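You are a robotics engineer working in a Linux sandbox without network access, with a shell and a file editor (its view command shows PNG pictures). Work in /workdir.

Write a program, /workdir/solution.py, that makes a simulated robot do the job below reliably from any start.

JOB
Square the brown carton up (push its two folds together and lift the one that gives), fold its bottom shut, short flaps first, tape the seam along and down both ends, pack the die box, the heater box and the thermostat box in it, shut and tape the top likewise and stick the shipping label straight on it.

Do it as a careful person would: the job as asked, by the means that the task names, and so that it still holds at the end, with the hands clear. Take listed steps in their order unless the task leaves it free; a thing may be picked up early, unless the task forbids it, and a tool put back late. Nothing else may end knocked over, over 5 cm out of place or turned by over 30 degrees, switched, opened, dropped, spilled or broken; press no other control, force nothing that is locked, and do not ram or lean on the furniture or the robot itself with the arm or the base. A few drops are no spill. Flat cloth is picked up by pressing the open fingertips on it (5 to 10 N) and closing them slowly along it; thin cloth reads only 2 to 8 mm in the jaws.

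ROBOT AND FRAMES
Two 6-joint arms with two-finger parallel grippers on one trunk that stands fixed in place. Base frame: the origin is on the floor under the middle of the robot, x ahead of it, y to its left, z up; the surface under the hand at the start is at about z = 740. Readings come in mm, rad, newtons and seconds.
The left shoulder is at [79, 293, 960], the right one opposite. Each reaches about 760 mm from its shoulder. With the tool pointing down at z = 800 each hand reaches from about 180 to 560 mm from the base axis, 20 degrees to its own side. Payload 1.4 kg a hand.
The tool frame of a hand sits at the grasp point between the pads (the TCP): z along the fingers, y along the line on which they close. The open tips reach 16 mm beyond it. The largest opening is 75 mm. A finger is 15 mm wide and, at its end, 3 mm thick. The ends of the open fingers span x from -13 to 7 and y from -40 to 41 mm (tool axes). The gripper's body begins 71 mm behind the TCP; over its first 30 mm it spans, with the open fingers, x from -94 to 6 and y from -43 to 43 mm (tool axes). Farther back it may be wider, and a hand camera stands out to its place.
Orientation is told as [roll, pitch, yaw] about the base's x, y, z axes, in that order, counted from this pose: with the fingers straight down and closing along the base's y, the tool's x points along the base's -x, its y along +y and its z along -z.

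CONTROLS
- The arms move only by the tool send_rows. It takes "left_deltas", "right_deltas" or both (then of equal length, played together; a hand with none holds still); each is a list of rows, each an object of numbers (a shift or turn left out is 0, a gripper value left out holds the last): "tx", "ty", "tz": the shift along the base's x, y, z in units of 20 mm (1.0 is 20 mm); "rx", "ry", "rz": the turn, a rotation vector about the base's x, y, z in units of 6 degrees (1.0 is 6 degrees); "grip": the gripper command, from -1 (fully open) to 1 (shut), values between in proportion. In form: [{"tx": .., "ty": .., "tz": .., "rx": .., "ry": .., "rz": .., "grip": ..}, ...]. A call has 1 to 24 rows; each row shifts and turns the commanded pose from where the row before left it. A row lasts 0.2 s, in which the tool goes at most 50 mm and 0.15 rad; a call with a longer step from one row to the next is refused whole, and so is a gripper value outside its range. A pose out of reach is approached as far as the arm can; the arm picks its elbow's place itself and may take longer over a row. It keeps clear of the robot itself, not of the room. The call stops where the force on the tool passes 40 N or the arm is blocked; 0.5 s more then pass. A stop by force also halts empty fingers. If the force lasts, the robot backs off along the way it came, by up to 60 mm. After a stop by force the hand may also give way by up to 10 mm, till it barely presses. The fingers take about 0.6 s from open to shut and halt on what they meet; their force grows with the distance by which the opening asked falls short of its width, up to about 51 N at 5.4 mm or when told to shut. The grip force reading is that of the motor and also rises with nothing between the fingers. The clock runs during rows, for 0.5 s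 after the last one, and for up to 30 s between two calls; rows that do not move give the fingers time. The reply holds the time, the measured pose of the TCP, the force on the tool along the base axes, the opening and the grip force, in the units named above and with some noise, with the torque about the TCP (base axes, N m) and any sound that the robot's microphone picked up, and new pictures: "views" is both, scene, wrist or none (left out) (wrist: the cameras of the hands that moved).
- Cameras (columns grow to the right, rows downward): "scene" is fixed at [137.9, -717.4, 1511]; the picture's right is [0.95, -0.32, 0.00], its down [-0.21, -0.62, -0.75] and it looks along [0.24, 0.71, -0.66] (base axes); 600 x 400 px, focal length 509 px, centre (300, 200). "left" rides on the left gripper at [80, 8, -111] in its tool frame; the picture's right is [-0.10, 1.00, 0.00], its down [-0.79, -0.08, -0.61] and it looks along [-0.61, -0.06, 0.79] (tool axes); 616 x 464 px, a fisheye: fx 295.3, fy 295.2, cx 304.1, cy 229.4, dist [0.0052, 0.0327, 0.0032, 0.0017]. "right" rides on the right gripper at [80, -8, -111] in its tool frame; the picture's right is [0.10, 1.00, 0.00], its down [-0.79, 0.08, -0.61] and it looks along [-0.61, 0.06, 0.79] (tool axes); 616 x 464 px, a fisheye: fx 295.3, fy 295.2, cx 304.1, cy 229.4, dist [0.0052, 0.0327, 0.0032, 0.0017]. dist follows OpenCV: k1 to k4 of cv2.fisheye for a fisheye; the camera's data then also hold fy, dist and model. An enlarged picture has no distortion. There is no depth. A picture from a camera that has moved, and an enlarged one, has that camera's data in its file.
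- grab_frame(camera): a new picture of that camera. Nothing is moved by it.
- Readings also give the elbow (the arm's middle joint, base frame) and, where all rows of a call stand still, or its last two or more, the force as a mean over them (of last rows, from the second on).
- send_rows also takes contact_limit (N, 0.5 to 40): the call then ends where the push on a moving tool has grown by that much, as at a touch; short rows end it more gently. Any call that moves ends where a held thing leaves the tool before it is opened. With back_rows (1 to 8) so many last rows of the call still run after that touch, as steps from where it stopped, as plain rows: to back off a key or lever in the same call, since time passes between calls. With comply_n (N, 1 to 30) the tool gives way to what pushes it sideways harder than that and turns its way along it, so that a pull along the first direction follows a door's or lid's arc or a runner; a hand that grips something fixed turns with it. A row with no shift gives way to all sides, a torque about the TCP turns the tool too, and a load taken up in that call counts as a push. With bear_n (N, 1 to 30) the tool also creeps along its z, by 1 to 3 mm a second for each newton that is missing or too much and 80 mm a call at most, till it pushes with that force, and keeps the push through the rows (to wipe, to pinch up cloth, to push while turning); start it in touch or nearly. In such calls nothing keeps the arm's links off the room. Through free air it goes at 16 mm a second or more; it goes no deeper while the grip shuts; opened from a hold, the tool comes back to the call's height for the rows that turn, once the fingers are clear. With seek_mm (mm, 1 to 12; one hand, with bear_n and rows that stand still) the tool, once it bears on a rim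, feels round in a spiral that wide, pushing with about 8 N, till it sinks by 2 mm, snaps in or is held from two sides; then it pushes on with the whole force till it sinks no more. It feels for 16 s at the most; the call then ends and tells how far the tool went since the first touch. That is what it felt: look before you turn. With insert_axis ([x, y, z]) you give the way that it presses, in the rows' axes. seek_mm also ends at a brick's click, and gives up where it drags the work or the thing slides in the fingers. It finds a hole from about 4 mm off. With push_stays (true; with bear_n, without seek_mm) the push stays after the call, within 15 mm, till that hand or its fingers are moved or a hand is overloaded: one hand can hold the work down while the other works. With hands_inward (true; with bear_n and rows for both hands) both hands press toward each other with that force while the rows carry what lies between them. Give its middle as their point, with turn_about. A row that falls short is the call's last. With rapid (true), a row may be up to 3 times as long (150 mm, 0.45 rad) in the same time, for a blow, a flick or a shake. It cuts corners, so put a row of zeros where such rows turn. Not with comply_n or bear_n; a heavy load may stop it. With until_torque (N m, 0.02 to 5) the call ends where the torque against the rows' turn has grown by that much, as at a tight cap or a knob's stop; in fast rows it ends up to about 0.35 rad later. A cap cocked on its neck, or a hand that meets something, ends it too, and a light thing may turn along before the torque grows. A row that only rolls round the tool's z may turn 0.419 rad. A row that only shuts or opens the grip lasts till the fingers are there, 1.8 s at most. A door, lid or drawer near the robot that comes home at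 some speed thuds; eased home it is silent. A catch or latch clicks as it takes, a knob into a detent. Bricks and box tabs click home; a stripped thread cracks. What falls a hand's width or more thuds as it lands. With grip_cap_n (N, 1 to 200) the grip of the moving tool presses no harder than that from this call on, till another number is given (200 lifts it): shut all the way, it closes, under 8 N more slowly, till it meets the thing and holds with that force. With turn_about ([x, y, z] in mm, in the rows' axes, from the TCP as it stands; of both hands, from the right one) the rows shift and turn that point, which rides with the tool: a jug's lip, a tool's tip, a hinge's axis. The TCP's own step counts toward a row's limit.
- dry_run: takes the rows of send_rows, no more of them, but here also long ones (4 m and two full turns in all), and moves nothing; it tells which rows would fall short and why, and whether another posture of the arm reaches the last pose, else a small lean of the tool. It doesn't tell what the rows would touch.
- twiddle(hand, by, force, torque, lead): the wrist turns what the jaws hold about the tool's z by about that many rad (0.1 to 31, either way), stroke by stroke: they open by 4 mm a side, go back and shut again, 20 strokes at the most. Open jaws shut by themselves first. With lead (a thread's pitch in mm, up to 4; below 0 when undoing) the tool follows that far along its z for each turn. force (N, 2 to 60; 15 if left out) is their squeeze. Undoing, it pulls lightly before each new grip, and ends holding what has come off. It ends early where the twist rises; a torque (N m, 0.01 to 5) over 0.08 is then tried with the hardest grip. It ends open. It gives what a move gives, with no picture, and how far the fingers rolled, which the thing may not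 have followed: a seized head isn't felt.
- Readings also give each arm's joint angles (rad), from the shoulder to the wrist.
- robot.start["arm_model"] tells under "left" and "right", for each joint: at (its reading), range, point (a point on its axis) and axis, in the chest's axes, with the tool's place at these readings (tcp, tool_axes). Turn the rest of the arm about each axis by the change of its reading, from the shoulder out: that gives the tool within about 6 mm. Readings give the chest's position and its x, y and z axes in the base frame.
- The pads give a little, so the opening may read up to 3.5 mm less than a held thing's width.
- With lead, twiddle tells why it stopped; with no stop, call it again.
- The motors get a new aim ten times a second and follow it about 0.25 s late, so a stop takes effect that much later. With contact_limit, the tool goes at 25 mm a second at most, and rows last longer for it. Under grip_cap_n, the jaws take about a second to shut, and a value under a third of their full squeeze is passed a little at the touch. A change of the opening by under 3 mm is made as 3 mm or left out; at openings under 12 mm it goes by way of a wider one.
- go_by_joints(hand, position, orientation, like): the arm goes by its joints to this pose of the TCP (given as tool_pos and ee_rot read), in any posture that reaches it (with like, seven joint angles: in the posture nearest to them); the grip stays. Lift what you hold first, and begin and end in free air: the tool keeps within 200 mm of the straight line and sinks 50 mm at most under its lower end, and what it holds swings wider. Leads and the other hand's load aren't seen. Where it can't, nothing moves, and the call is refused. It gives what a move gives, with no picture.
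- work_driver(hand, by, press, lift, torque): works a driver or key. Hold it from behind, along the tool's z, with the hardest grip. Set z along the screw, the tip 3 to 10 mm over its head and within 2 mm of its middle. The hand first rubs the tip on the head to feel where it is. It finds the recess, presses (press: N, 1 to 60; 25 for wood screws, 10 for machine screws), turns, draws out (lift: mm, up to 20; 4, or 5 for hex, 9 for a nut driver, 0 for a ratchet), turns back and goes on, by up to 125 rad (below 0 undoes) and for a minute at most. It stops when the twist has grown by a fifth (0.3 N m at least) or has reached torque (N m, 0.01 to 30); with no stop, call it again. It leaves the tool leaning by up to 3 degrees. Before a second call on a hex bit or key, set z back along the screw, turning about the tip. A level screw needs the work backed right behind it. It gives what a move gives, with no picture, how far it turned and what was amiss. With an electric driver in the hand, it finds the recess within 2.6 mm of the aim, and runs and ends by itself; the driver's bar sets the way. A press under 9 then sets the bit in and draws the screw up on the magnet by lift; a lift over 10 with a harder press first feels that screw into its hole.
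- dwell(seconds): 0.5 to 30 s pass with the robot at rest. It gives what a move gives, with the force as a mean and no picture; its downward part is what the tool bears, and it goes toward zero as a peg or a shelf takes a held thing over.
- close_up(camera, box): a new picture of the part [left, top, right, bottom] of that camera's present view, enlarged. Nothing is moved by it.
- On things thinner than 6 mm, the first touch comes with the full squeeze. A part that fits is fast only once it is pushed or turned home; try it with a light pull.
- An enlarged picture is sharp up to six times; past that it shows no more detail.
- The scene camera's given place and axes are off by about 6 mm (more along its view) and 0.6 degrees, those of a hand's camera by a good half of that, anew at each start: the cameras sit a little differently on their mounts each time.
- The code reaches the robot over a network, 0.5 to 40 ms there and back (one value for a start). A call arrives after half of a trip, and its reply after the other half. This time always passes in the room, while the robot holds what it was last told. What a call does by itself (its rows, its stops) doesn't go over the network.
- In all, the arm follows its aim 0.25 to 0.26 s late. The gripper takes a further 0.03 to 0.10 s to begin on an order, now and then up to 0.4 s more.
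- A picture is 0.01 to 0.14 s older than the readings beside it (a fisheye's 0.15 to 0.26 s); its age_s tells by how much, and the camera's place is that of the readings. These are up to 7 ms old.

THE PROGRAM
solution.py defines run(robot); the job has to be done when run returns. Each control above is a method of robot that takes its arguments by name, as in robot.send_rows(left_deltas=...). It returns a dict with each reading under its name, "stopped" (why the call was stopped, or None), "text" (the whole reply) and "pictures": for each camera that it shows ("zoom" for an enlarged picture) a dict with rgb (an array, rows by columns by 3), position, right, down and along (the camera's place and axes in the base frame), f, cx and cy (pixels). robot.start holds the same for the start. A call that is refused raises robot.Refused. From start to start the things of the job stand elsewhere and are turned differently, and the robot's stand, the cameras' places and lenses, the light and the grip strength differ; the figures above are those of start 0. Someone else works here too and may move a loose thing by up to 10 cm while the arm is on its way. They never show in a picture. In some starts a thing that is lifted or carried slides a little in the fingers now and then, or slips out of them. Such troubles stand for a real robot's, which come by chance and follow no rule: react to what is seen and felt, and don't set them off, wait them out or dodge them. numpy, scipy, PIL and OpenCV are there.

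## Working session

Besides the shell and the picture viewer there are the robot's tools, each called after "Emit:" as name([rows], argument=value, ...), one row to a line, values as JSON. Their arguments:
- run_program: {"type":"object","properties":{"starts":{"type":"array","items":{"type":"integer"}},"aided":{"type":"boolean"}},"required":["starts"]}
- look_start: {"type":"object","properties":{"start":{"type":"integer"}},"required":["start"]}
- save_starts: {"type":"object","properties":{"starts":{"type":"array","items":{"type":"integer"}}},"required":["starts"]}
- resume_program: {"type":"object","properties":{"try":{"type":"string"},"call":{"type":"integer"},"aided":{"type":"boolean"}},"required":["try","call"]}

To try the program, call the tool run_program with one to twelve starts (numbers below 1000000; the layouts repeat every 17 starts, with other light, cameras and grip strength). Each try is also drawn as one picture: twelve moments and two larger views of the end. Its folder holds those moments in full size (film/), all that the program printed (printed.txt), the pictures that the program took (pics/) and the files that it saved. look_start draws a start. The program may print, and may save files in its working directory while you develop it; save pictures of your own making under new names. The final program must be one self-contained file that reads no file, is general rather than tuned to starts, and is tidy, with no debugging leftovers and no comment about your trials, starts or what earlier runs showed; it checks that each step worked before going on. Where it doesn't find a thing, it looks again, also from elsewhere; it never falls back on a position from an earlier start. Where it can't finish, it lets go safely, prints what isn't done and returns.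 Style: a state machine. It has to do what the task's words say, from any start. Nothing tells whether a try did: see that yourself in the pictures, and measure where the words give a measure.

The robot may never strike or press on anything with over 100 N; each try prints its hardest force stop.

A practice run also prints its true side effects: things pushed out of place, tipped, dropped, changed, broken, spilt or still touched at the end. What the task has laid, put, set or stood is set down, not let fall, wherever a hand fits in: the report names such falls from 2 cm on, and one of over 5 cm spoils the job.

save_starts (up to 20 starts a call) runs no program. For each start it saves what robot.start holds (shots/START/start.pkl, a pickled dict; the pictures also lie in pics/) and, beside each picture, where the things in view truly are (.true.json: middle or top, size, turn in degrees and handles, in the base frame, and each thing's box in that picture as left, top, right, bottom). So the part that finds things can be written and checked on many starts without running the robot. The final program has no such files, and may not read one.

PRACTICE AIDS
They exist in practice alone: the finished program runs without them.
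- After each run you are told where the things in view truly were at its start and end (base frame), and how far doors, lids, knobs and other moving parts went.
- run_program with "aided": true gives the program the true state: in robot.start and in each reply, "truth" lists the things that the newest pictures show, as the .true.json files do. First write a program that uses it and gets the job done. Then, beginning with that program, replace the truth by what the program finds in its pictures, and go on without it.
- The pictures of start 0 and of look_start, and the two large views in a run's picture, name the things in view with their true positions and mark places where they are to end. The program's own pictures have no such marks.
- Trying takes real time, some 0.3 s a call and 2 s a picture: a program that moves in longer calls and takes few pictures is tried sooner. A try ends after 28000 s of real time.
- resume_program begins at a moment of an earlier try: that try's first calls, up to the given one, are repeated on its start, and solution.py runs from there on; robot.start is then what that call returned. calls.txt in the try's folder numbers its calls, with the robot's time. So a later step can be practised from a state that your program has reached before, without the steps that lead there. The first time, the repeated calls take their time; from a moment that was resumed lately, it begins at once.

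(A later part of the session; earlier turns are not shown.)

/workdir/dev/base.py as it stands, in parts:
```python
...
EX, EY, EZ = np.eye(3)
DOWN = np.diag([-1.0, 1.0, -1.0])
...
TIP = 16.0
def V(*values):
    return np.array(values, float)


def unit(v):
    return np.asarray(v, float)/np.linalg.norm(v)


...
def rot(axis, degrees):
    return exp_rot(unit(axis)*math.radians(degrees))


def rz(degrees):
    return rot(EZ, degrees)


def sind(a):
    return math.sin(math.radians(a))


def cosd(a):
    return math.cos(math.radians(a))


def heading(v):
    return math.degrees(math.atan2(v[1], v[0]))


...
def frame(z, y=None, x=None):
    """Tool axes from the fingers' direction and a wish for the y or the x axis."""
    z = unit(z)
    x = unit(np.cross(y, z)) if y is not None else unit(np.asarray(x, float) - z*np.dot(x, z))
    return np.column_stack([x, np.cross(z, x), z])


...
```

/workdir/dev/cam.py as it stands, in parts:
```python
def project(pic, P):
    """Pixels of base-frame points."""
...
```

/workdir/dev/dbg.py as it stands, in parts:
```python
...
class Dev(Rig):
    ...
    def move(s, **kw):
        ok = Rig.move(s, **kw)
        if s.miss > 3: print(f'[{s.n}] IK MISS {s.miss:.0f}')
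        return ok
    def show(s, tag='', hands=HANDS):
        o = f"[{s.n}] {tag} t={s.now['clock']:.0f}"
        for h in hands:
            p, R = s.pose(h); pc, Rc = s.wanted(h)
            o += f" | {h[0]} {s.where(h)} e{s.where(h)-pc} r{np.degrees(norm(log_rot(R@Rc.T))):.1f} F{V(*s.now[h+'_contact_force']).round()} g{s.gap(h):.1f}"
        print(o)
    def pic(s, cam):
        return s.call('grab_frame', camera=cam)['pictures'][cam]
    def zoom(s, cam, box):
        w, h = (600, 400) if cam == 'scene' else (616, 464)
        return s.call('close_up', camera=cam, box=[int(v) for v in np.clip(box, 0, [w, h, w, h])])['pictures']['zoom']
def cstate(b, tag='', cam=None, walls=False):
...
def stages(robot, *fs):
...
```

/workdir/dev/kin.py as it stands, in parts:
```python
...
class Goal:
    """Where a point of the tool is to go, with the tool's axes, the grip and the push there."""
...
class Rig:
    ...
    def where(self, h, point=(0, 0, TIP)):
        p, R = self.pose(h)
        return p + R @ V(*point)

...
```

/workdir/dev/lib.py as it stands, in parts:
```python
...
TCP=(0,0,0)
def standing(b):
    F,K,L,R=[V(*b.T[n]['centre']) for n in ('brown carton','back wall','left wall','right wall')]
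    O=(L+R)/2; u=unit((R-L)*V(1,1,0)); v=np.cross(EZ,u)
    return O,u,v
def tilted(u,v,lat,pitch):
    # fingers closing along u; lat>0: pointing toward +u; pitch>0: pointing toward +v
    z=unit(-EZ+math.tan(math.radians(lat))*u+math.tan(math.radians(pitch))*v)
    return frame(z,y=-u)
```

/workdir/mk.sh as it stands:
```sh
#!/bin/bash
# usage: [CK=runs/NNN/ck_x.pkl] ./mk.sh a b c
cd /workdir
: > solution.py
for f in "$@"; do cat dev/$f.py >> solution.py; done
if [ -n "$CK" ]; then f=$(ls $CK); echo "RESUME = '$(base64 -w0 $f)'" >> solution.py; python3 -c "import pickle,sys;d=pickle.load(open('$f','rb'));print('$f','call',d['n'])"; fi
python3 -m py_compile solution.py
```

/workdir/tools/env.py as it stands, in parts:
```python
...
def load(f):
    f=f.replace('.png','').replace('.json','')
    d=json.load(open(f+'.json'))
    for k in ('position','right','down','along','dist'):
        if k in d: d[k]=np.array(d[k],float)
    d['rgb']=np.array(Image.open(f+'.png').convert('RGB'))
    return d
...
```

View /tmp/m.png

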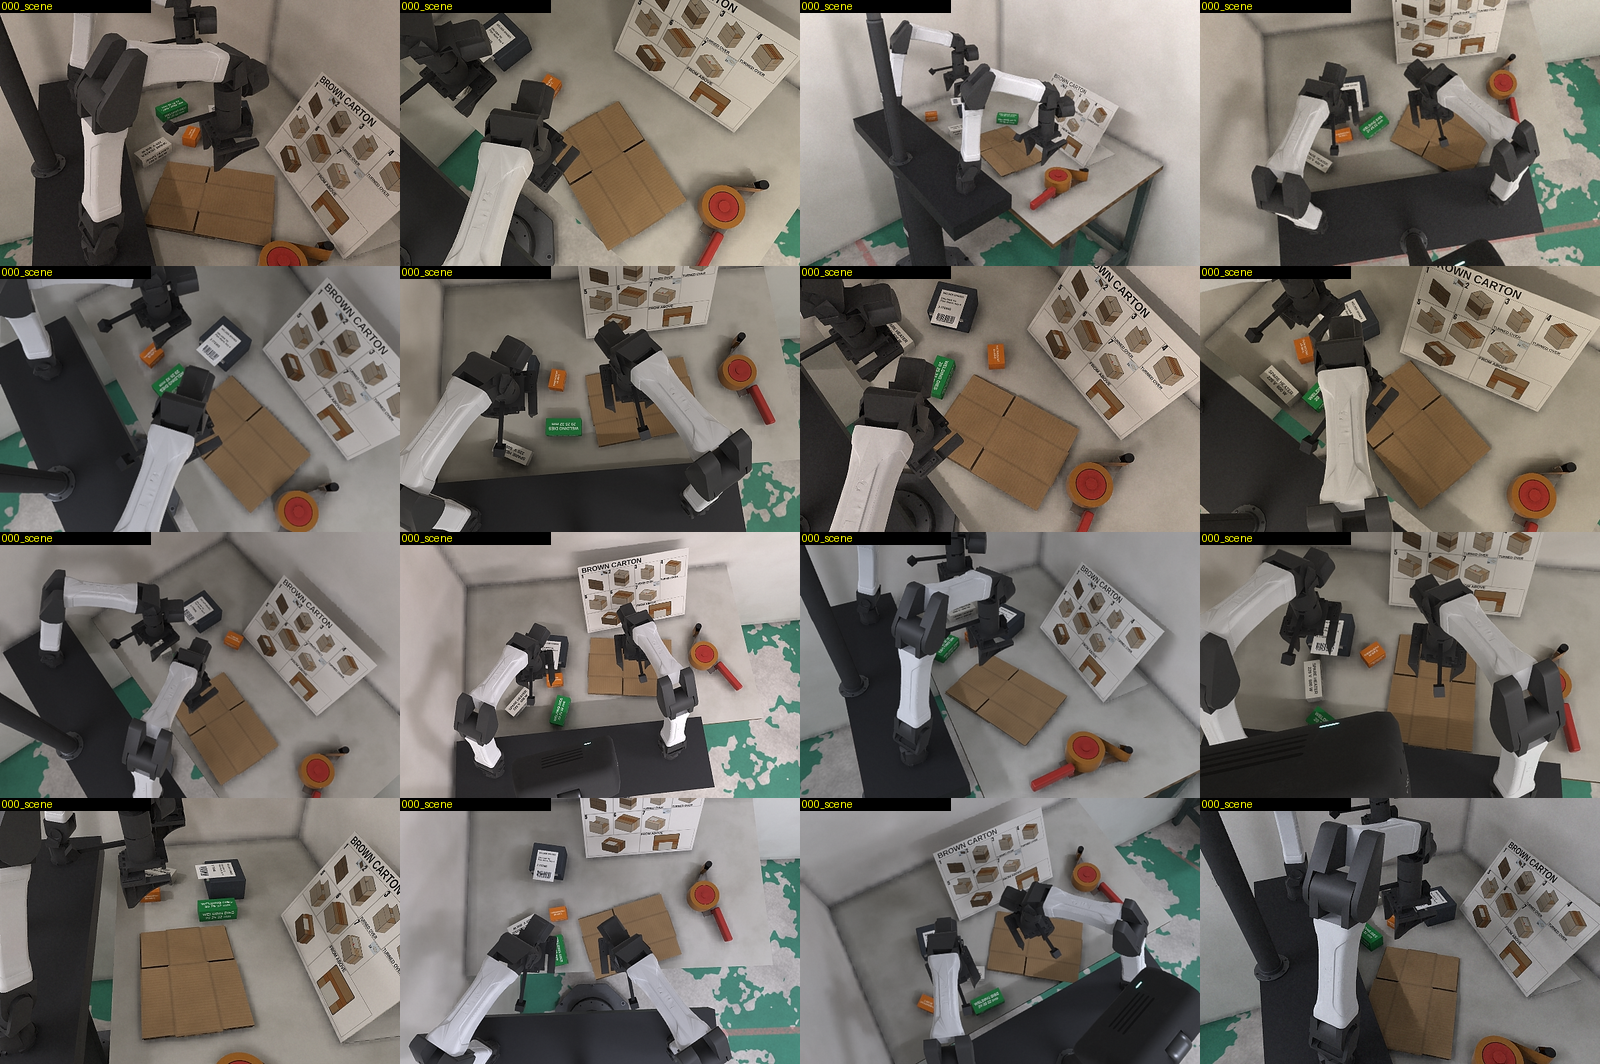

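```bash
cd /workdir && cat >> dev/lib.py <<'E'
def boxpose(b):
    O,_,_=standing(b); u=rz(b.T['brown carton']['yaw'])@EX
    return O,u,np.cross(EZ,u)
def poke(b,h,P,n,lat,pitch=15):
    # fingers closing along n, pointing toward n by lat, and away from the shoulder by pitch
    r=unit((P-b.arm[h].base)*V(1,1,0)); w=np.cross(EZ,n); w=w if w@r>0 else -w
    z=unit(-EZ+math.tan(math.radians(lat))*n+math.tan(math.radians(pitch))*w)
    return frame(z,y=np.cross(EZ,w))
def swing(b,O1,yaw1,dz=20,F=6):
    b.pic('scene'); O,u,v=boxpose(b); yaw=heading(u); O1=V(O1[0],O1[1],O[2])
    def pts(s,out,z,F=0):
        c=O+s*(O1-O)+z*EZ; uu=rz(yaw+s*(yaw1-yaw))@EX; vv=np.cross(EZ,uu)
        return Goal(c-(106+out)*uu,tilted(uu,vv,30,10),1,push=F*uu), Goal(c+(106+out)*uu,tilted(uu,vv,-28,22),1,push=-F*uu)
    def go(ps,**kw): b.move(left=[p[0] for p in ps],right=[p[1] for p in ps],**kw)
    go([pts(0,25,110),pts(0,20,dz)],settle=2)
    go([pts(0,0,dz,2),pts(0,0,dz,F)],speed=40); b.show('squeezed')
    go([pts(0,0,dz+12,F)]+[pts(s,0,dz+12,F) for s in (0.33,0.67,1)],speed=60,turn=25); b.show('carried'); cstate(b,cam='scene',walls=True)
    go([pts(1,0,dz-1,F),pts(1,0,dz-1),pts(1,20,dz),pts(1,25,110)],speed=80); cstate(b,f'want {O1} {yaw1}',cam='scene',walls=True)
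E
cat > dev/e18.py <<'E'
def creep(b,S): pass
def swung(b,S): swing(b,(400,-110),-35)
def longs(b,S):
    for me,other,s in (('right','left',1),('left','right',-1)):
        b.pic('scene')
        O,u,v=boxpose(b); print(O,u); n=s*v
        H=O+51*EZ-72*n
        Rm=poke(b,me,H,n,22); Ro=poke(b,other,O+72*n,-n,25)
        def g(d,z,a=None,F=0):
            return Goal(H+d*n+z*EZ,Rm,1,push=None if a is None else F*(cosd(a)*n-sind(a)*EZ))
        def back(d,z,F=0): return Goal(O+47*EZ+(76+d)*n+z*EZ,Ro,1,push=-F*n)
        b.move(**{me:[g(-30,110),g(-25,60)],other:[back(30,110),back(25,-10),back(3,-10)]},settle=3); b.show('ready'); cstate(b,cam='scene')
        for d,z,a,F in ((-4,60,0,2),(8,60,15,5),(20,57,25,6),(41,44,45,6),(52,22,70,6),(53,4,90,6),(53,2,90,9)):
            b.move(**{me:g(d,z,a,F),other:back(3,-10,F*cosd(a)*0.7)},speed=60); b.show(f'd{d} z{z}'); cstate(b,cam='scene')
        b.move(**{me:[g(50,22,70,2),g(35,50),g(20,110)],other:[back(25,-10),back(30,110)]},speed=80); cstate(b,'free',cam='scene')
def run(robot): stages(robot,creep,swung,longs)
E
CK=runs/039*/ck_creep.pkl ./mk.sh base kin cam dbg lib e18
```

```text
runs/039_start7/ck_creep.pkl call 162
```

Emit:
resume_program(try="039_start7", call=162, aided=true)

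```text
start 7: the program ran to its end; ended at 239 s after 53 calls; force stops 0; side effects: none; picture: runs/040_start7/film.png
truly, at the start (base frame, mm): brown carton middle [395.0, -84.0, 742.0], turned -103.0 degrees; die box middle [309.0, 111.0, 760.0], turned -2.0 degrees; brown carton inside top [351.0, -74.0, 813.0], turned -103.0 degrees; heater box middle [246.0, 216.0, 758.0], turned -96.0 degrees; thermostat box middle [367.0, 236.0, 759.0], turned -125.0 degrees; shipping label middle [493.0, 194.0, 815.0], turned -114.0 degrees; label feeder middle [517.0, 184.0, 777.0], turned -114.0 degrees; brown carton left bottom flap middle [321.0, -36.0, 748.0], turned to 0.0 degrees (shut 90.0, open 0.0); brown carton front bottom flap middle [310.0, -65.0, 742.0], turned to 0.0 degrees (shut 90.0, open 0.0); brown carton left wall middle [401.0, -55.0, 748.0], turned to 2.0 degrees (shut 90.0, open 0.0); brown carton back bottom flap middle [280.0, -201.0, 751.0], turned to 0.0 degrees (shut 90.0, open 0.0); brown carton back wall middle [364.0, -220.0, 751.0], turned to 178.0 degrees (shut 90.0, open 0.0); brown carton left top flap middle [482.0, -73.0, 748.0], turned to 0.0 degrees (shut 90.0, open 0.0); brown carton front top flap middle [479.0, -103.0, 742.0], turned to 0.0 degrees (shut 90.0, open 0.0); brown carton back top flap middle [448.0, -239.0, 751.0], turned to 0.0 degrees (shut 90.0, open 0.0); leaflet middle [675.0, -159.0, 873.0], turned -77.0 degrees
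truly, at the end (base frame, mm): brown carton middle [353.0, -207.0, 861.0], turned -26.0 degrees; die box middle [309.0, 111.0, 760.0], turned -2.0 degrees; brown carton inside top [385.0, -142.0, 906.0], turned -26.0 degrees; heater box middle [246.0, 216.0, 758.0], turned -96.0 degrees; thermostat box middle [367.0, 236.0, 759.0], turned -125.0 degrees; shipping label middle [493.0, 194.0, 815.0], turned -114.0 degrees; brown carton back bottom flap middle [420.0, -81.0, 948.0], turned to 1.5 degrees (shut 90.0, open 0.0); brown carton front bottom flap middle [364.0, -184.0, 938.0], turned to 44.3 degrees (shut 90.0, open 0.0); brown carton left bottom flap middle [327.0, -115.0, 909.0], turned to 88.0 degrees (shut 90.0, open 0.0); brown carton right bottom flap middle [447.0, -172.0, 911.0], turned to 85.3 degrees (shut 90.0, open 0.0); brown carton back wall middle [420.0, -80.0, 861.0], turned to 91.9 degrees (shut 90.0, open 0.0); brown carton left wall middle [295.0, -98.0, 861.0], turned to 88.1 degrees (shut 90.0, open 0.0); brown carton right wall middle [478.0, -188.0, 861.0], turned to 88.1 degrees (shut 90.0, open 0.0); brown carton back top flap middle [421.0, -80.0, 775.0], turned to -0.7 degrees (shut 90.0, open 0.0); brown carton front top flap middle [353.0, -206.0, 775.0], turned to 1.5 degrees (shut 90.0, open 0.0); brown carton left top flap middle [295.0, -98.0, 779.0], turned to 0.0 degrees (shut 90.0, open 0.0)
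truly, parts that move: brown carton left bottom flap turns from 90 (shut) to 0 (open) degrees: 0 at the start, 0 to 136 on the way, 88 at the end; brown carton front bottom flap turns from 90 (shut) to 0 (open) degrees: 0 at the start, -2.3 to 90.3 on the way, 44.3 at the end; brown carton left wall turns from 90 (shut) to 0 (open) degrees: 2 at the start, 2 to 91.1 on the way, 88.1 at the end; brown carton back bottom flap turns from 90 (shut) to 0 (open) degrees: 0 at the start, -8 to 13.7 on the way, 1.5 at the end; brown carton back wall turns from 90 (shut) to 0 (open) degrees: 178 at the start, 88.9 to 178 on the way, 91.9 at the end; brown carton left top flap turns from 90 (shut) to 0 (open) degrees: 0 at the start, 0 to 0 on the way, 0 at the end; brown carton front top flap turns from 90 (shut) to 0 (open) degrees: 0 at the start, -1.4 to 5 on the way, 1.5 at the end; brown carton back top flap turns from 90 (shut) to 0 (open) degrees: 0 at the start, -0.7 to 3.3 on the way, -0.7 at the end
=90 lt=0 lw=91 rb=90 rw=91
[192] IK MISS 21
[193] free C[370.0, -174.0, 861.0] yaw-28.0 tilt90 kb=-4 kt=0 kw=92 fb=45 ft=1 lb=88 lt=0 lw=88 rb=86 rw=88
[ 405.5 -110.5  861. ] [ 0.9 -0.5  0. ]
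[198] IK MISS 20
[198] ready t=228 | l [444.8 -21.  950.5] e[ -4.8   3.1 -20.3] r2.6 F[-2.  2. -2.] g0.0 | r [ 370.2 -180.   898. ] e[1.8 0.2 0. ] r0.3 F[-2. -1.  0.] g0.0
[199]  C[370.0, -174.0, 861.0] yaw-28.0 tilt90 kb=-4 kw=92 fb=45 ft=1 lb=88 lt=0 lw=88 rb=86 rt=0 rw=88
[200] IK MISS 5
[200] d-4 z60 t=229 | l [427.5 -41.4 951.2] e[-12.1   1.1 -19.6] r3.6 F[-3.  4. -0.] g0.0 | r [ 372.7 -177.2  900.2] e[4.3 3.1 2.2] r0.9 F[-1. -2. -0.] g0.0
[201]  C[370.0, -175.0, 861.0] yaw-27.0 tilt90 kb=-1 kw=92 fb=45 ft=1 lb=88 lt=0 lw=88 rb=86 rt=0 rw=88
[202] IK MISS 5
[202] d8 z60 t=230 | l [423.2 -47.5 950.9] e[-10.7   5.4 -19.8] r3.9 F[-2.  8.  0.] g0.0 | r [ 373.5 -178.   900.3] e[5.1 2.2 2.3] r1.0 F[-3. -4. -1.] g0.0
[203]  C[371.0, -176.0, 861.0] yaw-27.0 tilt90 kb=6 kt=0 kw=92 fb=44 ft=1 lb=88 lt=0 lw=88 rb=86 rw=88
[204] IK MISS 13
[204] d20 z57 t=231 | l [415.8 -53.  958.9] e[-7.9  6.9 -6.1] r2.0 F[6. 2. 2.] g0.0 | r [ 374.1 -179.9  899.8] e[5.7 0.4 1.8] r1.3 F[-4. -5.  0.] g0.0
[205]  C[373.0, -176.0, 861.0] yaw-24.0 tilt86 kb=11 kt=0 kw=92 fb=44 ft=-1 lb=88 lt=0 lw=88 rb=86 rw=88
[206] IK MISS 6
[206] d41 z44 t=233 | l [417.6 -55.8 943.6] e[  0.2  25.2 -10.7] r5.0 F[6. 4. 4.] g0.0 | r [ 373.9 -183.6  898.4] e[ 5.5 -3.4  0.4] r2.3 F[-4. -6.  1.] g0.0
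[207]  C[372.0, -181.0, 861.0] yaw-24.0 tilt89 kb=14 kt=0 kw=92 fb=44 ft=5 lb=88 lt=0 lw=88 rb=86 rw=88
[208] d52 z22 t=234 | l [425.2 -56.4 910.9] e[ 10.3  36.5 -23.1] r7.8 F[2. 8. 3.] g0.0 | r [ 372.4 -188.4  896.4] e[ 4.  -8.2 -1.6] r3.2 F[-3. -5.  2.] g0.0
[209]  C[370.0, -186.0, 861.0] yaw-25.0 tilt89 kb=3 kt=-0 kw=93 fb=44 ft=2 lb=88 lt=0 lw=87 rb=86 rw=87
[210] d53 z4 t=235 | l [425.  -56.  902.9] e[ 10.6  37.7 -13.1] r7.8 F[8. 2. 6.] g0.0 | r [ 371.9 -189.2  896.1] e[ 3.5 -8.9 -1.9] r3.4 F[-2. -4.  1.] g0.0
[211]  C[370.0, -187.0, 861.0] yaw-25.0 tilt90 kb=4 kt=-0 kw=92 fb=44 ft=4 lb=88 lt=0 lw=88 rb=86 rw=88
[212] d53 z2 t=236 | l [425.5 -56.2 902.5] e[ 11.1  37.5 -11.5] r7.6 F[ 8.  2. 10.] g0.0 | r [ 371.9 -189.3  896.1] e[ 3.5 -9.  -1.9] r3.4 F[-3. -3.  1.] g0.0
[213]  C[370.0, -187.0, 861.0] yaw-25.0 tilt90 kb=4 kt=-0 kw=92 fb=44 ft=4 lb=88 lt=0 lw=88 rb=86 rw=88
[214] IK MISS 32
[215] free C[353.0, -207.0, 861.0] yaw-26.0 tilt90 kb=2 kt=-1 kw=92 fb=44 ft=2 lb=88 lt=0 lw=88 rb=85 rw=88
== CK longs call 215
```

```bash
cd /workdir && head -26 runs/040*/printed.txt
```

```text
[168] squeezed t=202 | l [419.3 -19.  887. ] e[ 6.8 -6.9  6. ] r2.4 F[-2.  7. -0.] g0.0 | r [ 390.8 -219.4  883.3] e[0.4 3.4 2.3] r1.1 F[-1. -6.  0.] g0.0
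[169] IK MISS 4
[169] carried t=205 | l [321.7 -63.9 902.6] e[  8.6 -14.7   9.6] r4.9 F[-4.  5. -1.] g0.0 | r [ 500.4 -161.4  894.9] e[14.7  9.   3.1] r4.2 F[-2. -2. -3.] g0.0
[170]  C[376.0, -176.0, 871.0] yaw-26.0 tilt88 kw=93 lw=87 rw=87
[171] IK MISS 33
[172] want [ 400. -110.  861.] -35 C[366.0, -173.0, 861.0] yaw-30.0 tilt90 kw=93 lw=87 rw=87
== CK swung call 172
[ 404.5 -112.   861. ] [ 0.9 -0.5  0. ]
[176] IK MISS 21
[176] ready t=214 | l [443.1 -43.4 896.2] e[-0.9  0.2 -1.8] r0.3 F[-1.  1. -1.] g0.0 | r [ 353.8 -196.7  972.8] e[-2.2 -0.7  0.8] r0.3 F[-2. -0. -2.] g0.0
[177]  C[365.0, -174.0, 861.0] yaw-30.0 tilt89 kb=-6 kt=1 kw=93 fb=-0 lb=80 lt=0 lw=87 rb=86 rt=0 rw=87
[178] d-4 z60 t=215 | l [438.7 -45.3 897. ] e[-5.3 -1.7 -1. ] r1.2 F[-3.  1.  0.] g0.0 | r [ 368.3 -173.8  974.2] e[1.8 4.  2.2] r1.3 F[-2. -3. -1.] g0.0
[179]  C[367.0, -172.0, 862.0] yaw-29.0 tilt89 kb=-3 kt=1 kw=93 fb=2 lb=80 lt=0 lw=87 rb=86 rt=0 rw=87
[180] d8 z60 t=216 | l [438.3 -43.9 896.7] e[-5.7 -0.3 -1.3] r1.7 F[-3.  5. -0.] g0.0 | r [ 375.3 -162.5  974.6] e[2.8 5.  2.6] r1.7 F[-4. -5. -1.] g0.0
[181]  C[369.0, -169.0, 862.0] yaw-30.0 tilt90 kb=-2 kt=1 kw=92 fb=9 lb=80 lt=0 lw=88 rb=86 rt=0 rw=88
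[182] d20 z57 t=216 | l [437.7 -43.3 897. ] e[-6.3  0.3 -1. ] r1.8 F[-0.  4. -0.] g0.0 | r [ 382.1 -155.4  971.9] e[3.6 1.6 2.9] r1.3 F[-3. -6.  2.] g0.0
[183]  C[372.0, -171.0, 861.0] yaw-29.0 tilt90 kb=-2 kt=2 kw=90 fb=17 lb=81 lt=0 lw=90 rb=86 rt=0 rw=90
[184] d41 z44 t=218 | l [439.3 -40.7 896.8] e[-4.7  2.8 -1.2] r2.0 F[0. 2. 0.] g0.0 | r [ 394.6 -138.1  961. ] e[5.6 0.8 5. ] r1.4 F[-3. -5.  3.] g0.0
[185]  C[376.0, -170.0, 861.0] yaw-30.0 tilt90 kb=-2 kt=3 kw=89 fb=38 lb=84 lt=0 lw=91 rb=87 rt=0 rw=91
[186] d52 z22 t=219 | l [439.3 -41.  896.8] e[-4.7  2.6 -1.2] r2.0 F[2. 0. 0.] g0.0 | r [ 402.6 -124.7  939.1] e[8.1 4.6 5.1] r2.0 F[-0. -0.  6.] g0.0
[187]  C[375.0, -171.0, 861.0] yaw-30.0 tilt90 kb=-2 kt=2 kw=89 fb=64 ft=-0 lb=87 lt=0 lw=91 rb=88 rw=91
[188] d53 z4 t=220 | l [439.9 -40.2 896.6] e[-4.1  3.4 -1.4] r2.1 F[-3.  3. -1.] g0.0 | r [ 403.1 -123.8  919.7] e[8.1 4.7 3.7] r1.9 F[ 1. -0.  6.] g0.0
[189]  C[373.0, -174.0, 861.0] yaw-30.0 tilt90 kb=-4 kt=0 kw=89 fb=84 ft=3 lb=89 lt=0 lw=91 rb=89 rw=91
[190] d53 z2 t=220 | l [440.  -40.2 896.6] e[-4.   3.4 -1.4] r2.1 F[-3.  2. -0.] g0.0 | r [ 401.7 -125.3  912.5] e[ 6.7  3.1 -1.5] r1.1 F[2. 0. 9.] g0.0
[191]  C[372.0, -176.0, 861.0] yaw-30.0 tilt90 kb=-4 kt=0 kw=89 fb=90 ft=5 lb=90 lt=0 lw=91 rb=90 rw=91
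[192] IK MISS 21
```

```bash
cd /workdir && python3 - <<'E'
import pickle
for s in (0,3,7,11,16):
    st=pickle.load(open(f'shots/{s}/start.pkl','rb')); print(st['chest position'],st['chest axes'], st['arm_model']['right']['point'][0])
E
cat >> dev/lib.py <<'E'
LO=np.array([-2.583,-1.536,0.035,-1.536,0.035,-2.059]); HI=np.array([3.019,2.059,3.054,1.536,3.107,2.059])
def aik(h,p,R):
    s=1 if h=='left' else -1
    x,z=R[:,0],R[:,2]
    W=p-166.35*z-44*x
    base=V(60,300*s,960)
    az=math.atan2(W[1]-base[1],W[0]-base[0]); r=V(math.cos(az),math.sin(az),0); l=V(-r[1],r[0],0)
    q5=math.acos(np.clip(-s*(z@l),-1,1)); P=math.atan2(z@r,z[2])
    if P<-1.0: P+=2*math.pi
    d=math.sin(P)*r+math.cos(P)*EZ; k=math.cos(P)*r-math.sin(P)*EZ
    w4=W-74*d; a=(w4-base)@r-20; b=w4[2]-base[2]
    L1,L2,off=264.0,math.hypot(60,245),math.atan2(60,245)
    c=(a*a+b*b-L1*L1-L2*L2)/(2*L1*L2)
    e=math.acos(np.clip(c,-1,1))
    q2=math.atan2(a,b)-math.atan2(L2*math.sin(e),L1+L2*math.cos(e)); q3=e+off
    q6=-s*math.atan2(np.cross(k,x)@z,k@x)
    q=V(-s*az,q2,q3,P-q2-q3,q5,q6)
    m=np.degrees(np.minimum(q-LO,HI-q)); 
    m[2]=min(m[2],math.degrees(e)-15) if c<1 else -(math.hypot(a,b)-L1-L2)-15
    return q,m.min()
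def poke(b,h,Ps,n,lat,want=15):
    r=unit((Ps[0]-b.arm[h].base)*V(1,1,0)); w=np.cross(EZ,n); w=w if w@r>0 else -w
    best=None
    for pitch in range(5,50,5):
        R=frame(unit(-EZ+math.tan(math.radians(lat))*n+math.tan(math.radians(pitch))*w),y=np.cross(EZ,w))
        m=min(aik(h,P-TIP*R[:,2],R)[1] for P in Ps)
        if best is None or m>best[0]: best=(m,R,pitch)
        if m>=want and pitch>=15: break
    print('poke',h,best[2],round(best[0]))
    return best[1]
E
sed -i 's/Rm=poke(b,me,H,n,22); Ro=poke(b,other,O+72\*n,-n,25)/Rm=poke(b,me,[H-30*n+100*EZ,H+53*n,H+20*n+100*EZ],n,22); Ro=poke(b,other,[O+100*n+150*EZ,O+76*n+37*EZ],-n,25)/' dev/e18.py
CK=runs/040*/ck_swung.pkl ./mk.sh base kin cam dbg lib e18
```

```text
[-0.1, 0.1, 960.1] [[1.0, 0.0, 0.0], [0.0, 1.0, 0.0], [0.0, 0.0, 1.0]] [60.0, -300.0, -40.9]
[-0.0, 0.0, 959.9] [[1.0, 0.0, 0.0], [0.0, 1.0, 0.0], [0.0, 0.0, 1.0]] [60.0, -300.0, -40.9]
[-0.1, -0.1, 960.1] [[1.0, 0.0004, 0.0], [-0.0004, 1.0, 0.0], [0.0, 0.0, 1.0]] [60.0, -300.0, -40.9]
[-0.0, 0.0, 960.0] [[1.0, 0.0004, 0.0], [-0.0004, 1.0, 0.0], [0.0, 0.0, 1.0]] [60.0, -300.0, -40.9]
[-0.1, -0.1, 960.0] [[1.0, 0.0, 0.0], [0.0, 1.0, 0.0], [0.0, 0.0, 1.0]] [60.0, -300.0, -40.9]
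runs/040_start7/ck_swung.pkl call 172
```

Emit:
resume_program(try="040_start7", call=172, aided=true)

```text
start 7: the program ran to its end; ended at 238 s after 43 calls; force stops 0; side effects: none; picture: runs/041_start7/film.png
truly, at the start (base frame, mm): brown carton middle [395.0, -84.0, 742.0], turned -103.0 degrees; die box middle [309.0, 111.0, 760.0], turned -2.0 degrees; brown carton inside top [351.0, -74.0, 813.0], turned -103.0 degrees; heater box middle [246.0, 216.0, 758.0], turned -96.0 degrees; thermostat box middle [367.0, 236.0, 759.0], turned -125.0 degrees; shipping label middle [493.0, 194.0, 815.0], turned -114.0 degrees; label feeder middle [517.0, 184.0, 777.0], turned -114.0 degrees; brown carton left bottom flap middle [321.0, -36.0, 748.0], turned to 0.0 degrees (shut 90.0, open 0.0); brown carton front bottom flap middle [310.0, -65.0, 742.0], turned to 0.0 degrees (shut 90.0, open 0.0); brown carton left wall middle [401.0, -55.0, 748.0], turned to 2.0 degrees (shut 90.0, open 0.0); brown carton back bottom flap middle [280.0, -201.0, 751.0], turned to 0.0 degrees (shut 90.0, open 0.0); brown carton back wall middle [364.0, -220.0, 751.0], turned to 178.0 degrees (shut 90.0, open 0.0); brown carton left top flap middle [482.0, -73.0, 748.0], turned to 0.0 degrees (shut 90.0, open 0.0); brown carton front top flap middle [479.0, -103.0, 742.0], turned to 0.0 degrees (shut 90.0, open 0.0); brown carton back top flap middle [448.0, -239.0, 751.0], turned to 0.0 degrees (shut 90.0, open 0.0); leaflet middle [675.0, -159.0, 873.0], turned -77.0 degrees
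truly, at the end (base frame, mm): brown carton middle [370.0, -181.0, 861.0], turned -27.0 degrees; die box middle [309.0, 111.0, 760.0], turned -2.0 degrees; brown carton inside top [402.0, -117.0, 906.0], turned -27.0 degrees; heater box middle [246.0, 216.0, 758.0], turned -96.0 degrees; thermostat box middle [367.0, 236.0, 759.0], turned -125.0 degrees; shipping label middle [493.0, 194.0, 815.0], turned -114.0 degrees; brown carton back bottom flap middle [427.0, -79.0, 936.0], turned to 47.6 degrees (shut 90.0, open 0.0); brown carton front bottom flap middle [381.0, -159.0, 938.0], turned to 44.3 degrees (shut 90.0, open 0.0); brown carton left bottom flap middle [345.0, -89.0, 910.0], turned to 87.8 degrees (shut 90.0, open 0.0); brown carton right bottom flap middle [464.0, -148.0, 909.0], turned to 88.0 degrees (shut 90.0, open 0.0); brown carton back wall middle [439.0, -55.0, 861.0], turned to 91.8 degrees (shut 90.0, open 0.0); brown carton left wall middle [314.0, -72.0, 861.0], turned to 88.2 degrees (shut 90.0, open 0.0); brown carton back top flap middle [439.0, -55.0, 775.0], turned to 0.5 degrees (shut 90.0, open 0.0); brown carton front top flap middle [370.0, -180.0, 775.0], turned to 2.1 degrees (shut 90.0, open 0.0); brown carton left top flap middle [314.0, -72.0, 779.0], turned to 0.0 degrees (shut 90.0, open 0.0); brown carton right top flap middle [495.0, -165.0, 779.0], turned to 0.0 degrees (shut 90.0, open 0.0)
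truly, parts that move: brown carton left bottom flap turns from 90 (shut) to 0 (open) degrees: 0 at the start, 0 to 90.1 on the way, 87.8 at the end; brown carton front bottom flap turns from 90 (shut) to 0 (open) degrees: 0 at the start, -0.4 to 90.3 on the way, 44.3 at the end; brown carton left wall turns from 90 (shut) to 0 (open) degrees: 2 at the start, 2 to 91 on the way, 88.2 at the end; brown carton back bottom flap turns from 90 (shut) to 0 (open) degrees: 0 at the start, -7.2 to 90.4 on the way, 47.6 at the end; brown carton back wall turns from 90 (shut) to 0 (open) degrees: 178 at the start, 89 to 178 on the way, 91.8 at the end; brown carton left top flap turns from 90 (shut) to 0 (open) degrees: 0 at the start, 0 to 0 on the way, 0 at the end; brown carton front top flap turns from 90 (shut) to 0 (open) degrees: 0 at the start, -0.4 to 3.7 on the way, 2.1 at the end; brown carton back top flap turns from 90 (shut) to 0 (open) degrees: 0 at the start, 0 to 3.8 on the way, 0.5 at the end
1.8] r1.4 F[ 0. -1. 10.] g0.0
[191]  C[374.0, -181.0, 861.0] yaw-28.0 tilt90 kb=-4 kt=1 kw=89 fb=90 ft=4 lb=90 lt=0 lw=91 rb=90 rw=91
[193] free C[371.0, -177.0, 861.0] yaw-28.0 tilt90 kb=-4 kt=1 kw=91 fb=45 ft=1 lb=87 lt=0 lw=89 rb=86 rw=89
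[ 405.5 -113.   861. ] [ 0.9 -0.5  0. ]
poke left 30 21
poke right 15 31
[198] ready t=228 | l [449.2 -26.  966.2] e[-1.8  1.4 -5.8] r0.9 F[-4.  2. -2.] g0.0 | r [ 372.  -181.8  899.2] e[3.6 1.  1.2] r0.5 F[-2. -1. -1.] g0.0
[199]  C[371.0, -177.0, 861.0] yaw-28.0 tilt90 kb=-4 kw=91 fb=45 ft=1 lb=87 lt=0 lw=89 rb=86 rt=0 rw=89
[200] d-4 z60 t=229 | l [435.8 -47.7 968.1] e[-5.4 -1.8 -3.9] r1.1 F[-2.  4. -1.] g0.0 | r [ 374.4 -180.3  900.1] e[6.  2.5 2.1] r1.1 F[-1. -2. -1.] g0.0
[201]  C[371.0, -177.0, 861.0] yaw-28.0 tilt90 kb=-0 kw=91 fb=45 ft=1 lb=87 lt=0 lw=89 rb=86 rt=0 rw=89
[202] d8 z60 t=230 | l [430.8 -60.2 968.1] e[-4.7 -3.8 -3.9] r1.2 F[-1.  6. -1.] g0.0 | r [ 374.8 -180.4  900.2] e[6.4 2.4 2.2] r1.1 F[-3. -3. -0.] g0.0
[203]  C[372.0, -178.0, 861.0] yaw-28.0 tilt89 kb=11 kw=91 fb=44 ft=0 lb=87 lt=0 lw=89 rb=86 rt=0 rw=89
[204] d20 z57 t=231 | l [428.6 -65.8 966.7] e[-1.3  1.2 -2.3] r0.7 F[-0.  8.  1.] g0.0 | r [ 374.9 -180.5  900.2] e[6.5 2.3 2.2] r1.1 F[-4. -4.  1.] g0.0
[205]  C[372.0, -178.0, 861.0] yaw-28.0 tilt89 kb=17 kw=91 fb=44 ft=1 lb=87 lt=0 lw=89 rb=86 rt=0 rw=89
[206] d41 z44 t=232 | l [418.3 -84.  950. ] e[-1.7  1.6 -6. ] r1.2 F[3. 4. 6.] g0.0 | r [ 374.8 -180.9  900.2] e[6.4 1.8 2.2] r1.2 F[-3. -3.  1.] g0.0
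[207]  C[371.0, -178.0, 861.0] yaw-28.0 tilt90 kb=47 kw=91 fb=44 ft=2 lb=87 lt=0 lw=89 rb=87 rt=0 rw=89
[208] d52 z22 t=233 | l [412.3 -95.2 923.1] e[ -2.6   0.2 -10.9] r1.7 F[1. 1. 7.] g0.0 | r [ 374.7 -181.2  900. ] e[6.3 1.5 2. ] r1.1 F[-2. -2. -0.] g0.0
[209]  C[372.0, -178.0, 861.0] yaw-28.0 tilt90 kb=82 kt=1 kw=91 fb=44 ft=2 lb=89 lt=0 lw=89 rb=89 rw=89
[210] d53 z4 t=234 | l [412.9 -95.  915.3] e[-1.5  1.2 -0.7] r1.6 F[-0.  2. 14.] g0.0 | r [ 374.8 -182.4  899.7] e[6.4 0.4 1.7] r1.2 F[-2. -1. -0.] g0.0
[211]  C[371.0, -179.0, 861.0] yaw-28.0 tilt90 kb=90 kt=0 kw=91 fb=44 ft=3 lb=90 lt=0 lw=89 rb=90 rw=89
[212] d53 z2 t=235 | l [412.7 -94.5 914.6] e[-1.7  1.7  0.6] r1.4 F[ 0.  3. 17.] g0.0 | r [ 374.8 -182.4  899.7] e[6.4 0.4 1.7] r1.2 F[-1. -1.  0.] g0.0
[213]  C[371.0, -179.0, 861.0] yaw-28.0 tilt90 kb=90 kt=0 kw=91 fb=44 ft=3 lb=90 lt=0 lw=89 rb=90 rw=89
[215] free C[370.0, -181.0, 861.0] yaw-27.0 tilt90 kb=48 kt=0 kw=92 fb=44 ft=2 lb=88 lt=0 lw=88 rb=88 rw=88
== CK longs call 215
```

```bash
cd /workdir
cat >> dev/lib.py <<'E'
def gunR(n,t,phi):
    u=cosd(phi)*n+sind(phi)*t; v=sind(phi)*n-cosd(phi)*t
    return np.column_stack([u,v,np.cross(u,v)])
GP=V(-62,-19,-4); GAM=33
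RG=rot(EY,-GAM)@rz(180)@DOWN
ROLLER=RG.T@(V(141,-50,0)-GP)
def gstate(b):
    g=b.T.get('red tape gun'); print('   gun',g and {k:v for k,v in g.items() if k not in('name','box')}, [x['name'] for x in b.newest if 'tape' in x['name']])
def look(b,p,w=90):
    if not hasattr(b,'sc'): b.sc=b.pic('scene')
    uv=project(b.sc,p); b.zoom('scene',[uv[0]-w,uv[1]-w*2/3,uv[0]+w,uv[1]+w*2/3])
E
cat > dev/e19.py <<'E'
def longs(b,S): pass
def gunup(b,S):
    b.pic('scene'); g=b.T['red tape gun']; gstate(b); c=V(*g['centre']); G=rz(g['yaw']); S['gun0']=(c,g['yaw'])
    P=c+G@GP
    b.move(left=Goal(V(330,100,1000),rot(EY,-30)@DOWN),right=[Goal(V(360,-330,1000),rot(EY,-20)@DOWN,-0.4),Goal(P+90*EZ,G@DOWN,-0.4,point=TCP)],settle=3)
    b.move(right=Goal(P,point=TCP),speed=100,settle=2)
    b.move(right=Goal(grip=1),hold=4); b.show('grip',['right'])
    G2=rz(58); P2=c+G2@GP
    b.arm['right'].load=(4.5,DOWN.T@(V(30,0,0)-GP))
    b.move(right=[Goal(P+20*EZ,point=TCP),Goal(P2+20*EZ,G2@DOWN,point=TCP),Goal(P2,point=TCP)],speed=80,turn=25); b.show('turned',['right'])
    b.arm['right'].load=None
    b.move(right=Goal(grip=-0.4,point=TCP),hold=3)
    b.move(right=[Goal(P2+90*EZ,point=TCP),Goal(R=rz(-32)@DOWN,point=TCP),Goal(R=rz(-122)@DOWN,point=TCP)],turn=60)
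    b.pic('scene'); g=b.T['red tape gun']; gstate(b); c=V(*g['centre']); G=rz(g['yaw']); P=c+G@GP; R=G@RG
    b.move(right=Goal(P-60*R[:,2],R,point=TCP),settle=3)
    b.move(right=Goal(P,point=TCP),speed=80,settle=2)
    b.move(right=Goal(grip=1),hold=4); b.show('grip',['right']); b.pic('right')
    b.arm['right'].load=(4.5,RG.T@(V(30,0,0)-GP))
    b.move(right=Goal(P+200*EZ,point=TCP),speed=120); b.show('lift',['right']); b.pic('scene'); gstate(b)
def held(b,S):
    O,u,v=boxpose(b); T=O+53*EZ; t=-u
    R=frame(u-EZ,y=v)
    p=T-150*t+40*EZ; Rr=gunR(-EZ,t,-45)@RG
    q,m=aik('right',p-Rr@ROLLER,Rr); print('margin',m,np.degrees(q),np.degrees(b.arm['right'].q))
    b.move(right=Goal(q=q,point=ROLLER),turn=25,speed=150); b.pic('scene'); gstate(b); print(b.where('right',ROLLER),p)
    b.move(left=Goal(T+72*t+75*EZ,R,-0.75),settle=2); b.show('over')
    b.move(left=[Goal(T+72*t+40*EZ,push=-3*EZ),Goal(T+72*t+20*EZ,push=-12*EZ),Goal(T+72*t+3*EZ,push=-18*EZ)],speed=50); b.show('pressed'); cstate(b,cam='scene')
def taped(b,S):
    O,u,v=boxpose(b); T=O+53*EZ; t=-u; S['T']=T; S['t']=t
    def go(a,z,push=None,phi=-45,**kw):
        b.move(right=Goal(T+a*t+z*EZ,gunR(-EZ,t,phi)@RG,push=push,point=ROLLER),**kw)
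        d=b.where('right',ROLLER)-T
        print(f'[{b.n}] want',a,z,'roller',V(d@t,d@v,d[2]),'F',b.now['right_contact_force'],'T',b.now['right_ft_torque'])
    go(-145,-55,settle=2); look(b,T-100*t-20*EZ); gstate(b)
    go(-116,-55,4*t,speed=30,hold=3); look(b,T-100*t-20*EZ); gstate(b); cstate(b)
    go(-116,-25,4*t,speed=30); look(b,T-100*t-20*EZ); gstate(b)
    go(-116,0,4*t,speed=30)
    go(-113,9,3*t-3*EZ,speed=30)
    go(-104,12,-5*EZ,speed=30); look(b,T-100*t-20*EZ)
    go(-50,12,-6*EZ,speed=30); look(b,T-60*t-20*EZ); gstate(b); cstate(b,cam='scene'); b.pic('left'); b.pic('right')
def run(robot): stages(robot,longs,gunup,held,taped)
E
CK=runs/041*/ck_longs.pkl ./mk.sh base kin cam dbg lib e19
```

```text
runs/041_start7/ck_longs.pkl call 215
```

Emit:
resume_program(try="041_start7", call=215, aided=true)

```text
start 7: the program ran to its end; ended at 299 s after 48 calls; force stops 0; side effects: sc gun is still touched; picture: runs/042_start7/film.png
truly, at the start (base frame, mm): brown carton middle [395.0, -84.0, 742.0], turned -103.0 degrees; die box middle [309.0, 111.0, 760.0], turned -2.0 degrees; brown carton inside top [351.0, -74.0, 813.0], turned -103.0 degrees; heater box middle [246.0, 216.0, 758.0], turned -96.0 degrees; thermostat box middle [367.0, 236.0, 759.0], turned -125.0 degrees; shipping label middle [493.0, 194.0, 815.0], turned -114.0 degrees; label feeder middle [517.0, 184.0, 777.0], turned -114.0 degrees; brown carton left bottom flap middle [321.0, -36.0, 748.0], turned to 0.0 degrees (shut 90.0, open 0.0); brown carton front bottom flap middle [310.0, -65.0, 742.0], turned to 0.0 degrees (shut 90.0, open 0.0); brown carton left wall middle [401.0, -55.0, 748.0], turned to 2.0 degrees (shut 90.0, open 0.0); brown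 carton back bottom flap middle [280.0, -201.0, 751.0], turned to 0.0 degrees (shut 90.0, open 0.0); brown carton back wall middle [364.0, -220.0, 751.0], turned to 178.0 degrees (shut 90.0, open 0.0); brown carton left top flap middle [482.0, -73.0, 748.0], turned to 0.0 degrees (shut 90.0, open 0.0); brown carton front top flap middle [479.0, -103.0, 742.0], turned to 0.0 degrees (shut 90.0, open 0.0); brown carton back top flap middle [448.0, -239.0, 751.0], turned to 0.0 degrees (shut 90.0, open 0.0); leaflet middle [675.0, -159.0, 873.0], turned -77.0 degrees
truly, at the end (base frame, mm): brown carton middle [395.0, -183.0, 861.0], turned -17.0 degrees; die box middle [309.0, 111.0, 760.0], turned -2.0 degrees; brown carton inside top [417.0, -114.0, 906.0], turned -17.0 degrees; heater box middle [246.0, 216.0, 758.0], turned -96.0 degrees; thermostat box middle [367.0, 236.0, 759.0], turned -125.0 degrees; shipping label middle [493.0, 194.0, 815.0], turned -114.0 degrees; brown carton left wall middle [323.0, -85.0, 861.0], turned to 87.2 degrees (shut 90.0, open 0.0); red tape gun middle [391.0, -112.0, 983.0], turned -25.0 degrees; brown carton left top flap middle [323.0, -85.0, 779.0], turned to -0.0 degrees (shut 90.0, open 0.0); brown carton front bottom flap middle [401.0, -165.0, 943.0], turned to 30.5 degrees (shut 90.0, open 0.0); brown carton left bottom flap middle [355.0, -96.0, 900.0], turned to 103.2 degrees (shut 90.0, open 0.0); brown carton back bottom flap middle [437.0, -70.0, 939.0], turned to 40.7 degrees (shut 90.0, open 0.0); brown carton back wall middle [444.0, -47.0, 861.0], turned to 92.8 degrees (shut 90.0, open 0.0); brown carton back top flap middle [444.0, -47.0, 775.0], turned to -0.3 degrees (shut 90.0, open 0.0); brown carton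 right bottom flap middle [484.0, -133.0, 904.0], turned to 97.5 degrees (shut 90.0, open 0.0); brown carton front top flap middle [396.0, -182.0, 775.0], turned to 1.4 degrees (shut 90.0, open 0.0)
truly, parts that move: brown carton left bottom flap turns from 90 (shut) to 0 (open) degrees: 0 at the start, 0 to 103.2 on the way, 103.2 at the end; brown carton front bottom flap turns from 90 (shut) to 0 (open) degrees: 0 at the start, -0.4 to 90.3 on the way, 30.5 at the end; brown carton left wall turns from 90 (shut) to 0 (open) degrees: 2 at the start, 2 to 91 on the way, 87.2 at the end; brown carton back bottom flap turns from 90 (shut) to 0 (open) degrees: 0 at the start, -7.2 to 90.4 on the way, 40.7 at the end; brown carton back wall turns from 90 (shut) to 0 (open) degrees: 178 at the start, 89 to 178 on the way, 92.8 at the end; brown carton left top flap turns from 90 (shut) to 0 (open) degrees: 0 at the start, 0 to 0 on the way, -0 at the end; brown carton front top flap turns from 90 (shut) to 0 (open) degrees: 0 at the start, 0 to 3.7 on the way, 1.4 at the end; brown carton back top flap turns from 90 (shut) to 0 (open) degrees: 0 at the start, -0.3 to 3.8 on the way, -0.3 at the end
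5.3] [-56.3  41.3  64.   85.7  59.5  64. ]
   gun {'centre': [477.0, -149.0, 1100.0], 'size': [307.0, 125.0, 58.0], 'yaw': -25.0, 'tilt': 91, 'foot_top_z': [949.0, 1252.0], 'handles': [[406.0, -115.0, 1153.0]]} ['red tape gun']
[ 540.2 -177.6  969.1] [ 538.2 -186.6  954. ]
[242] over t=283 | l [339.3 -86.9 988.2] e[-1.  -1.1 -0.8] r0.5 F[ 1. -3.  0.] g65.6 | r [ 442.7 -115.  1128.6] e[-0.4  3.9 15.1] r2.2 F[ 2.  0. -2.] g21.8
[243] pressed t=285 | l [322.9 -65.9 895.7] e[-17.4  19.9 -21.3] r8.6 F[-6.  2. 25.] g65.6 | r [ 442.5 -115.  1128.4] e[-0.6  3.9 14.9] r2.2 F[ 2.  0. -3.] g21.8
[244]  C[422.0, -162.0, 861.0] yaw-9.0 tilt90 kb=48 kw=92 fb=44 ft=0 lb=88 lt=0 lw=88 rb=88 rw=88
== CK held call 244
[248] want -145 -55 roller [-161.3    2.9  -37.3] F [3.2, -0.9, 0.7] T [-0.13, -0.04, -0.02]
   gun {'centre': [523.0, -105.0, 1006.0], 'size': [307.0, 125.0, 58.0], 'yaw': -9.0, 'tilt': 90, 'foot_top_z': [858.0, 1154.0], 'handles': [[442.0, -92.0, 1055.0]]} ['red tape gun']
[251] want -116 -55 roller [-131.8    4.2  -29.8] F [5.6, -0.9, 0.0] T [-0.12, -0.5, -0.05]
   gun {'centre': [494.0, -101.0, 1014.0], 'size': [307.0, 125.0, 58.0], 'yaw': -9.0, 'tilt': 92, 'foot_top_z': [866.0, 1162.0], 'handles': [[413.0, -87.0, 1062.0]]} ['red tape gun']
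[252]  C[422.0, -162.0, 861.0] yaw-9.0 tilt90 kb=35 kw=92 fb=65 ft=0 lb=89 lt=0 lw=88 rb=88 rw=88
[253] want -116 -25 roller [-118.1    3.3  -12.9] F [4.6, -0.8, -4.8] T [-0.04, -0.41, -0.04]
   gun {'centre': [488.0, -99.0, 1034.0], 'size': [307.0, 125.0, 58.0], 'yaw': -10.0, 'tilt': 91, 'foot_top_z': [881.0, 1186.0], 'handles': [[411.0, -84.0, 1087.0]]} ['red tape gun']
[255] want -116 0 roller [-110.6    0.9    6.4] F [2.1, -0.9, -4.2] T [-0.19, -0.29, -0.02]
[256] want -113 9 roller [-104.1   -0.7    8.5] F [2.9, -0.3, -1.5] T [-0.06, -0.44, -0.02]
[257] want -104 12 roller [-95.2  -2.2   7.7] F [2.9, 0.1, 3.3] T [-0.08, -0.44, 0.05]
[259] TEXT ['right hand out of reach, approached as far as the arm can: row 9 (row 9: the arm would meet the other arm; short by 3.0 mm and 0.0 rad)', 'the left forearm leant on something, up to 17 N']
[259] want -50 12 roller [  9.7 -46.  -73.2] F [4.1, 0.3, -3.4] T [0.1, -0.02, -0.06]
   gun {'centre': [391.0, -112.0, 983.0], 'size': [307.0, 125.0, 58.0], 'yaw': -25.0, 'tilt': 83, 'foot_top_z': [817.0, 1148.0], 'handles': [[330.0, -88.0, 1052.0]]} ['red tape gun']
[261]  C[395.0, -183.0, 861.0] yaw-17.0 tilt90 kb=41 kw=93 fb=30 ft=1 lb=103 lt=-0 lw=87 rb=98 rw=87
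== CK taped call 263
```

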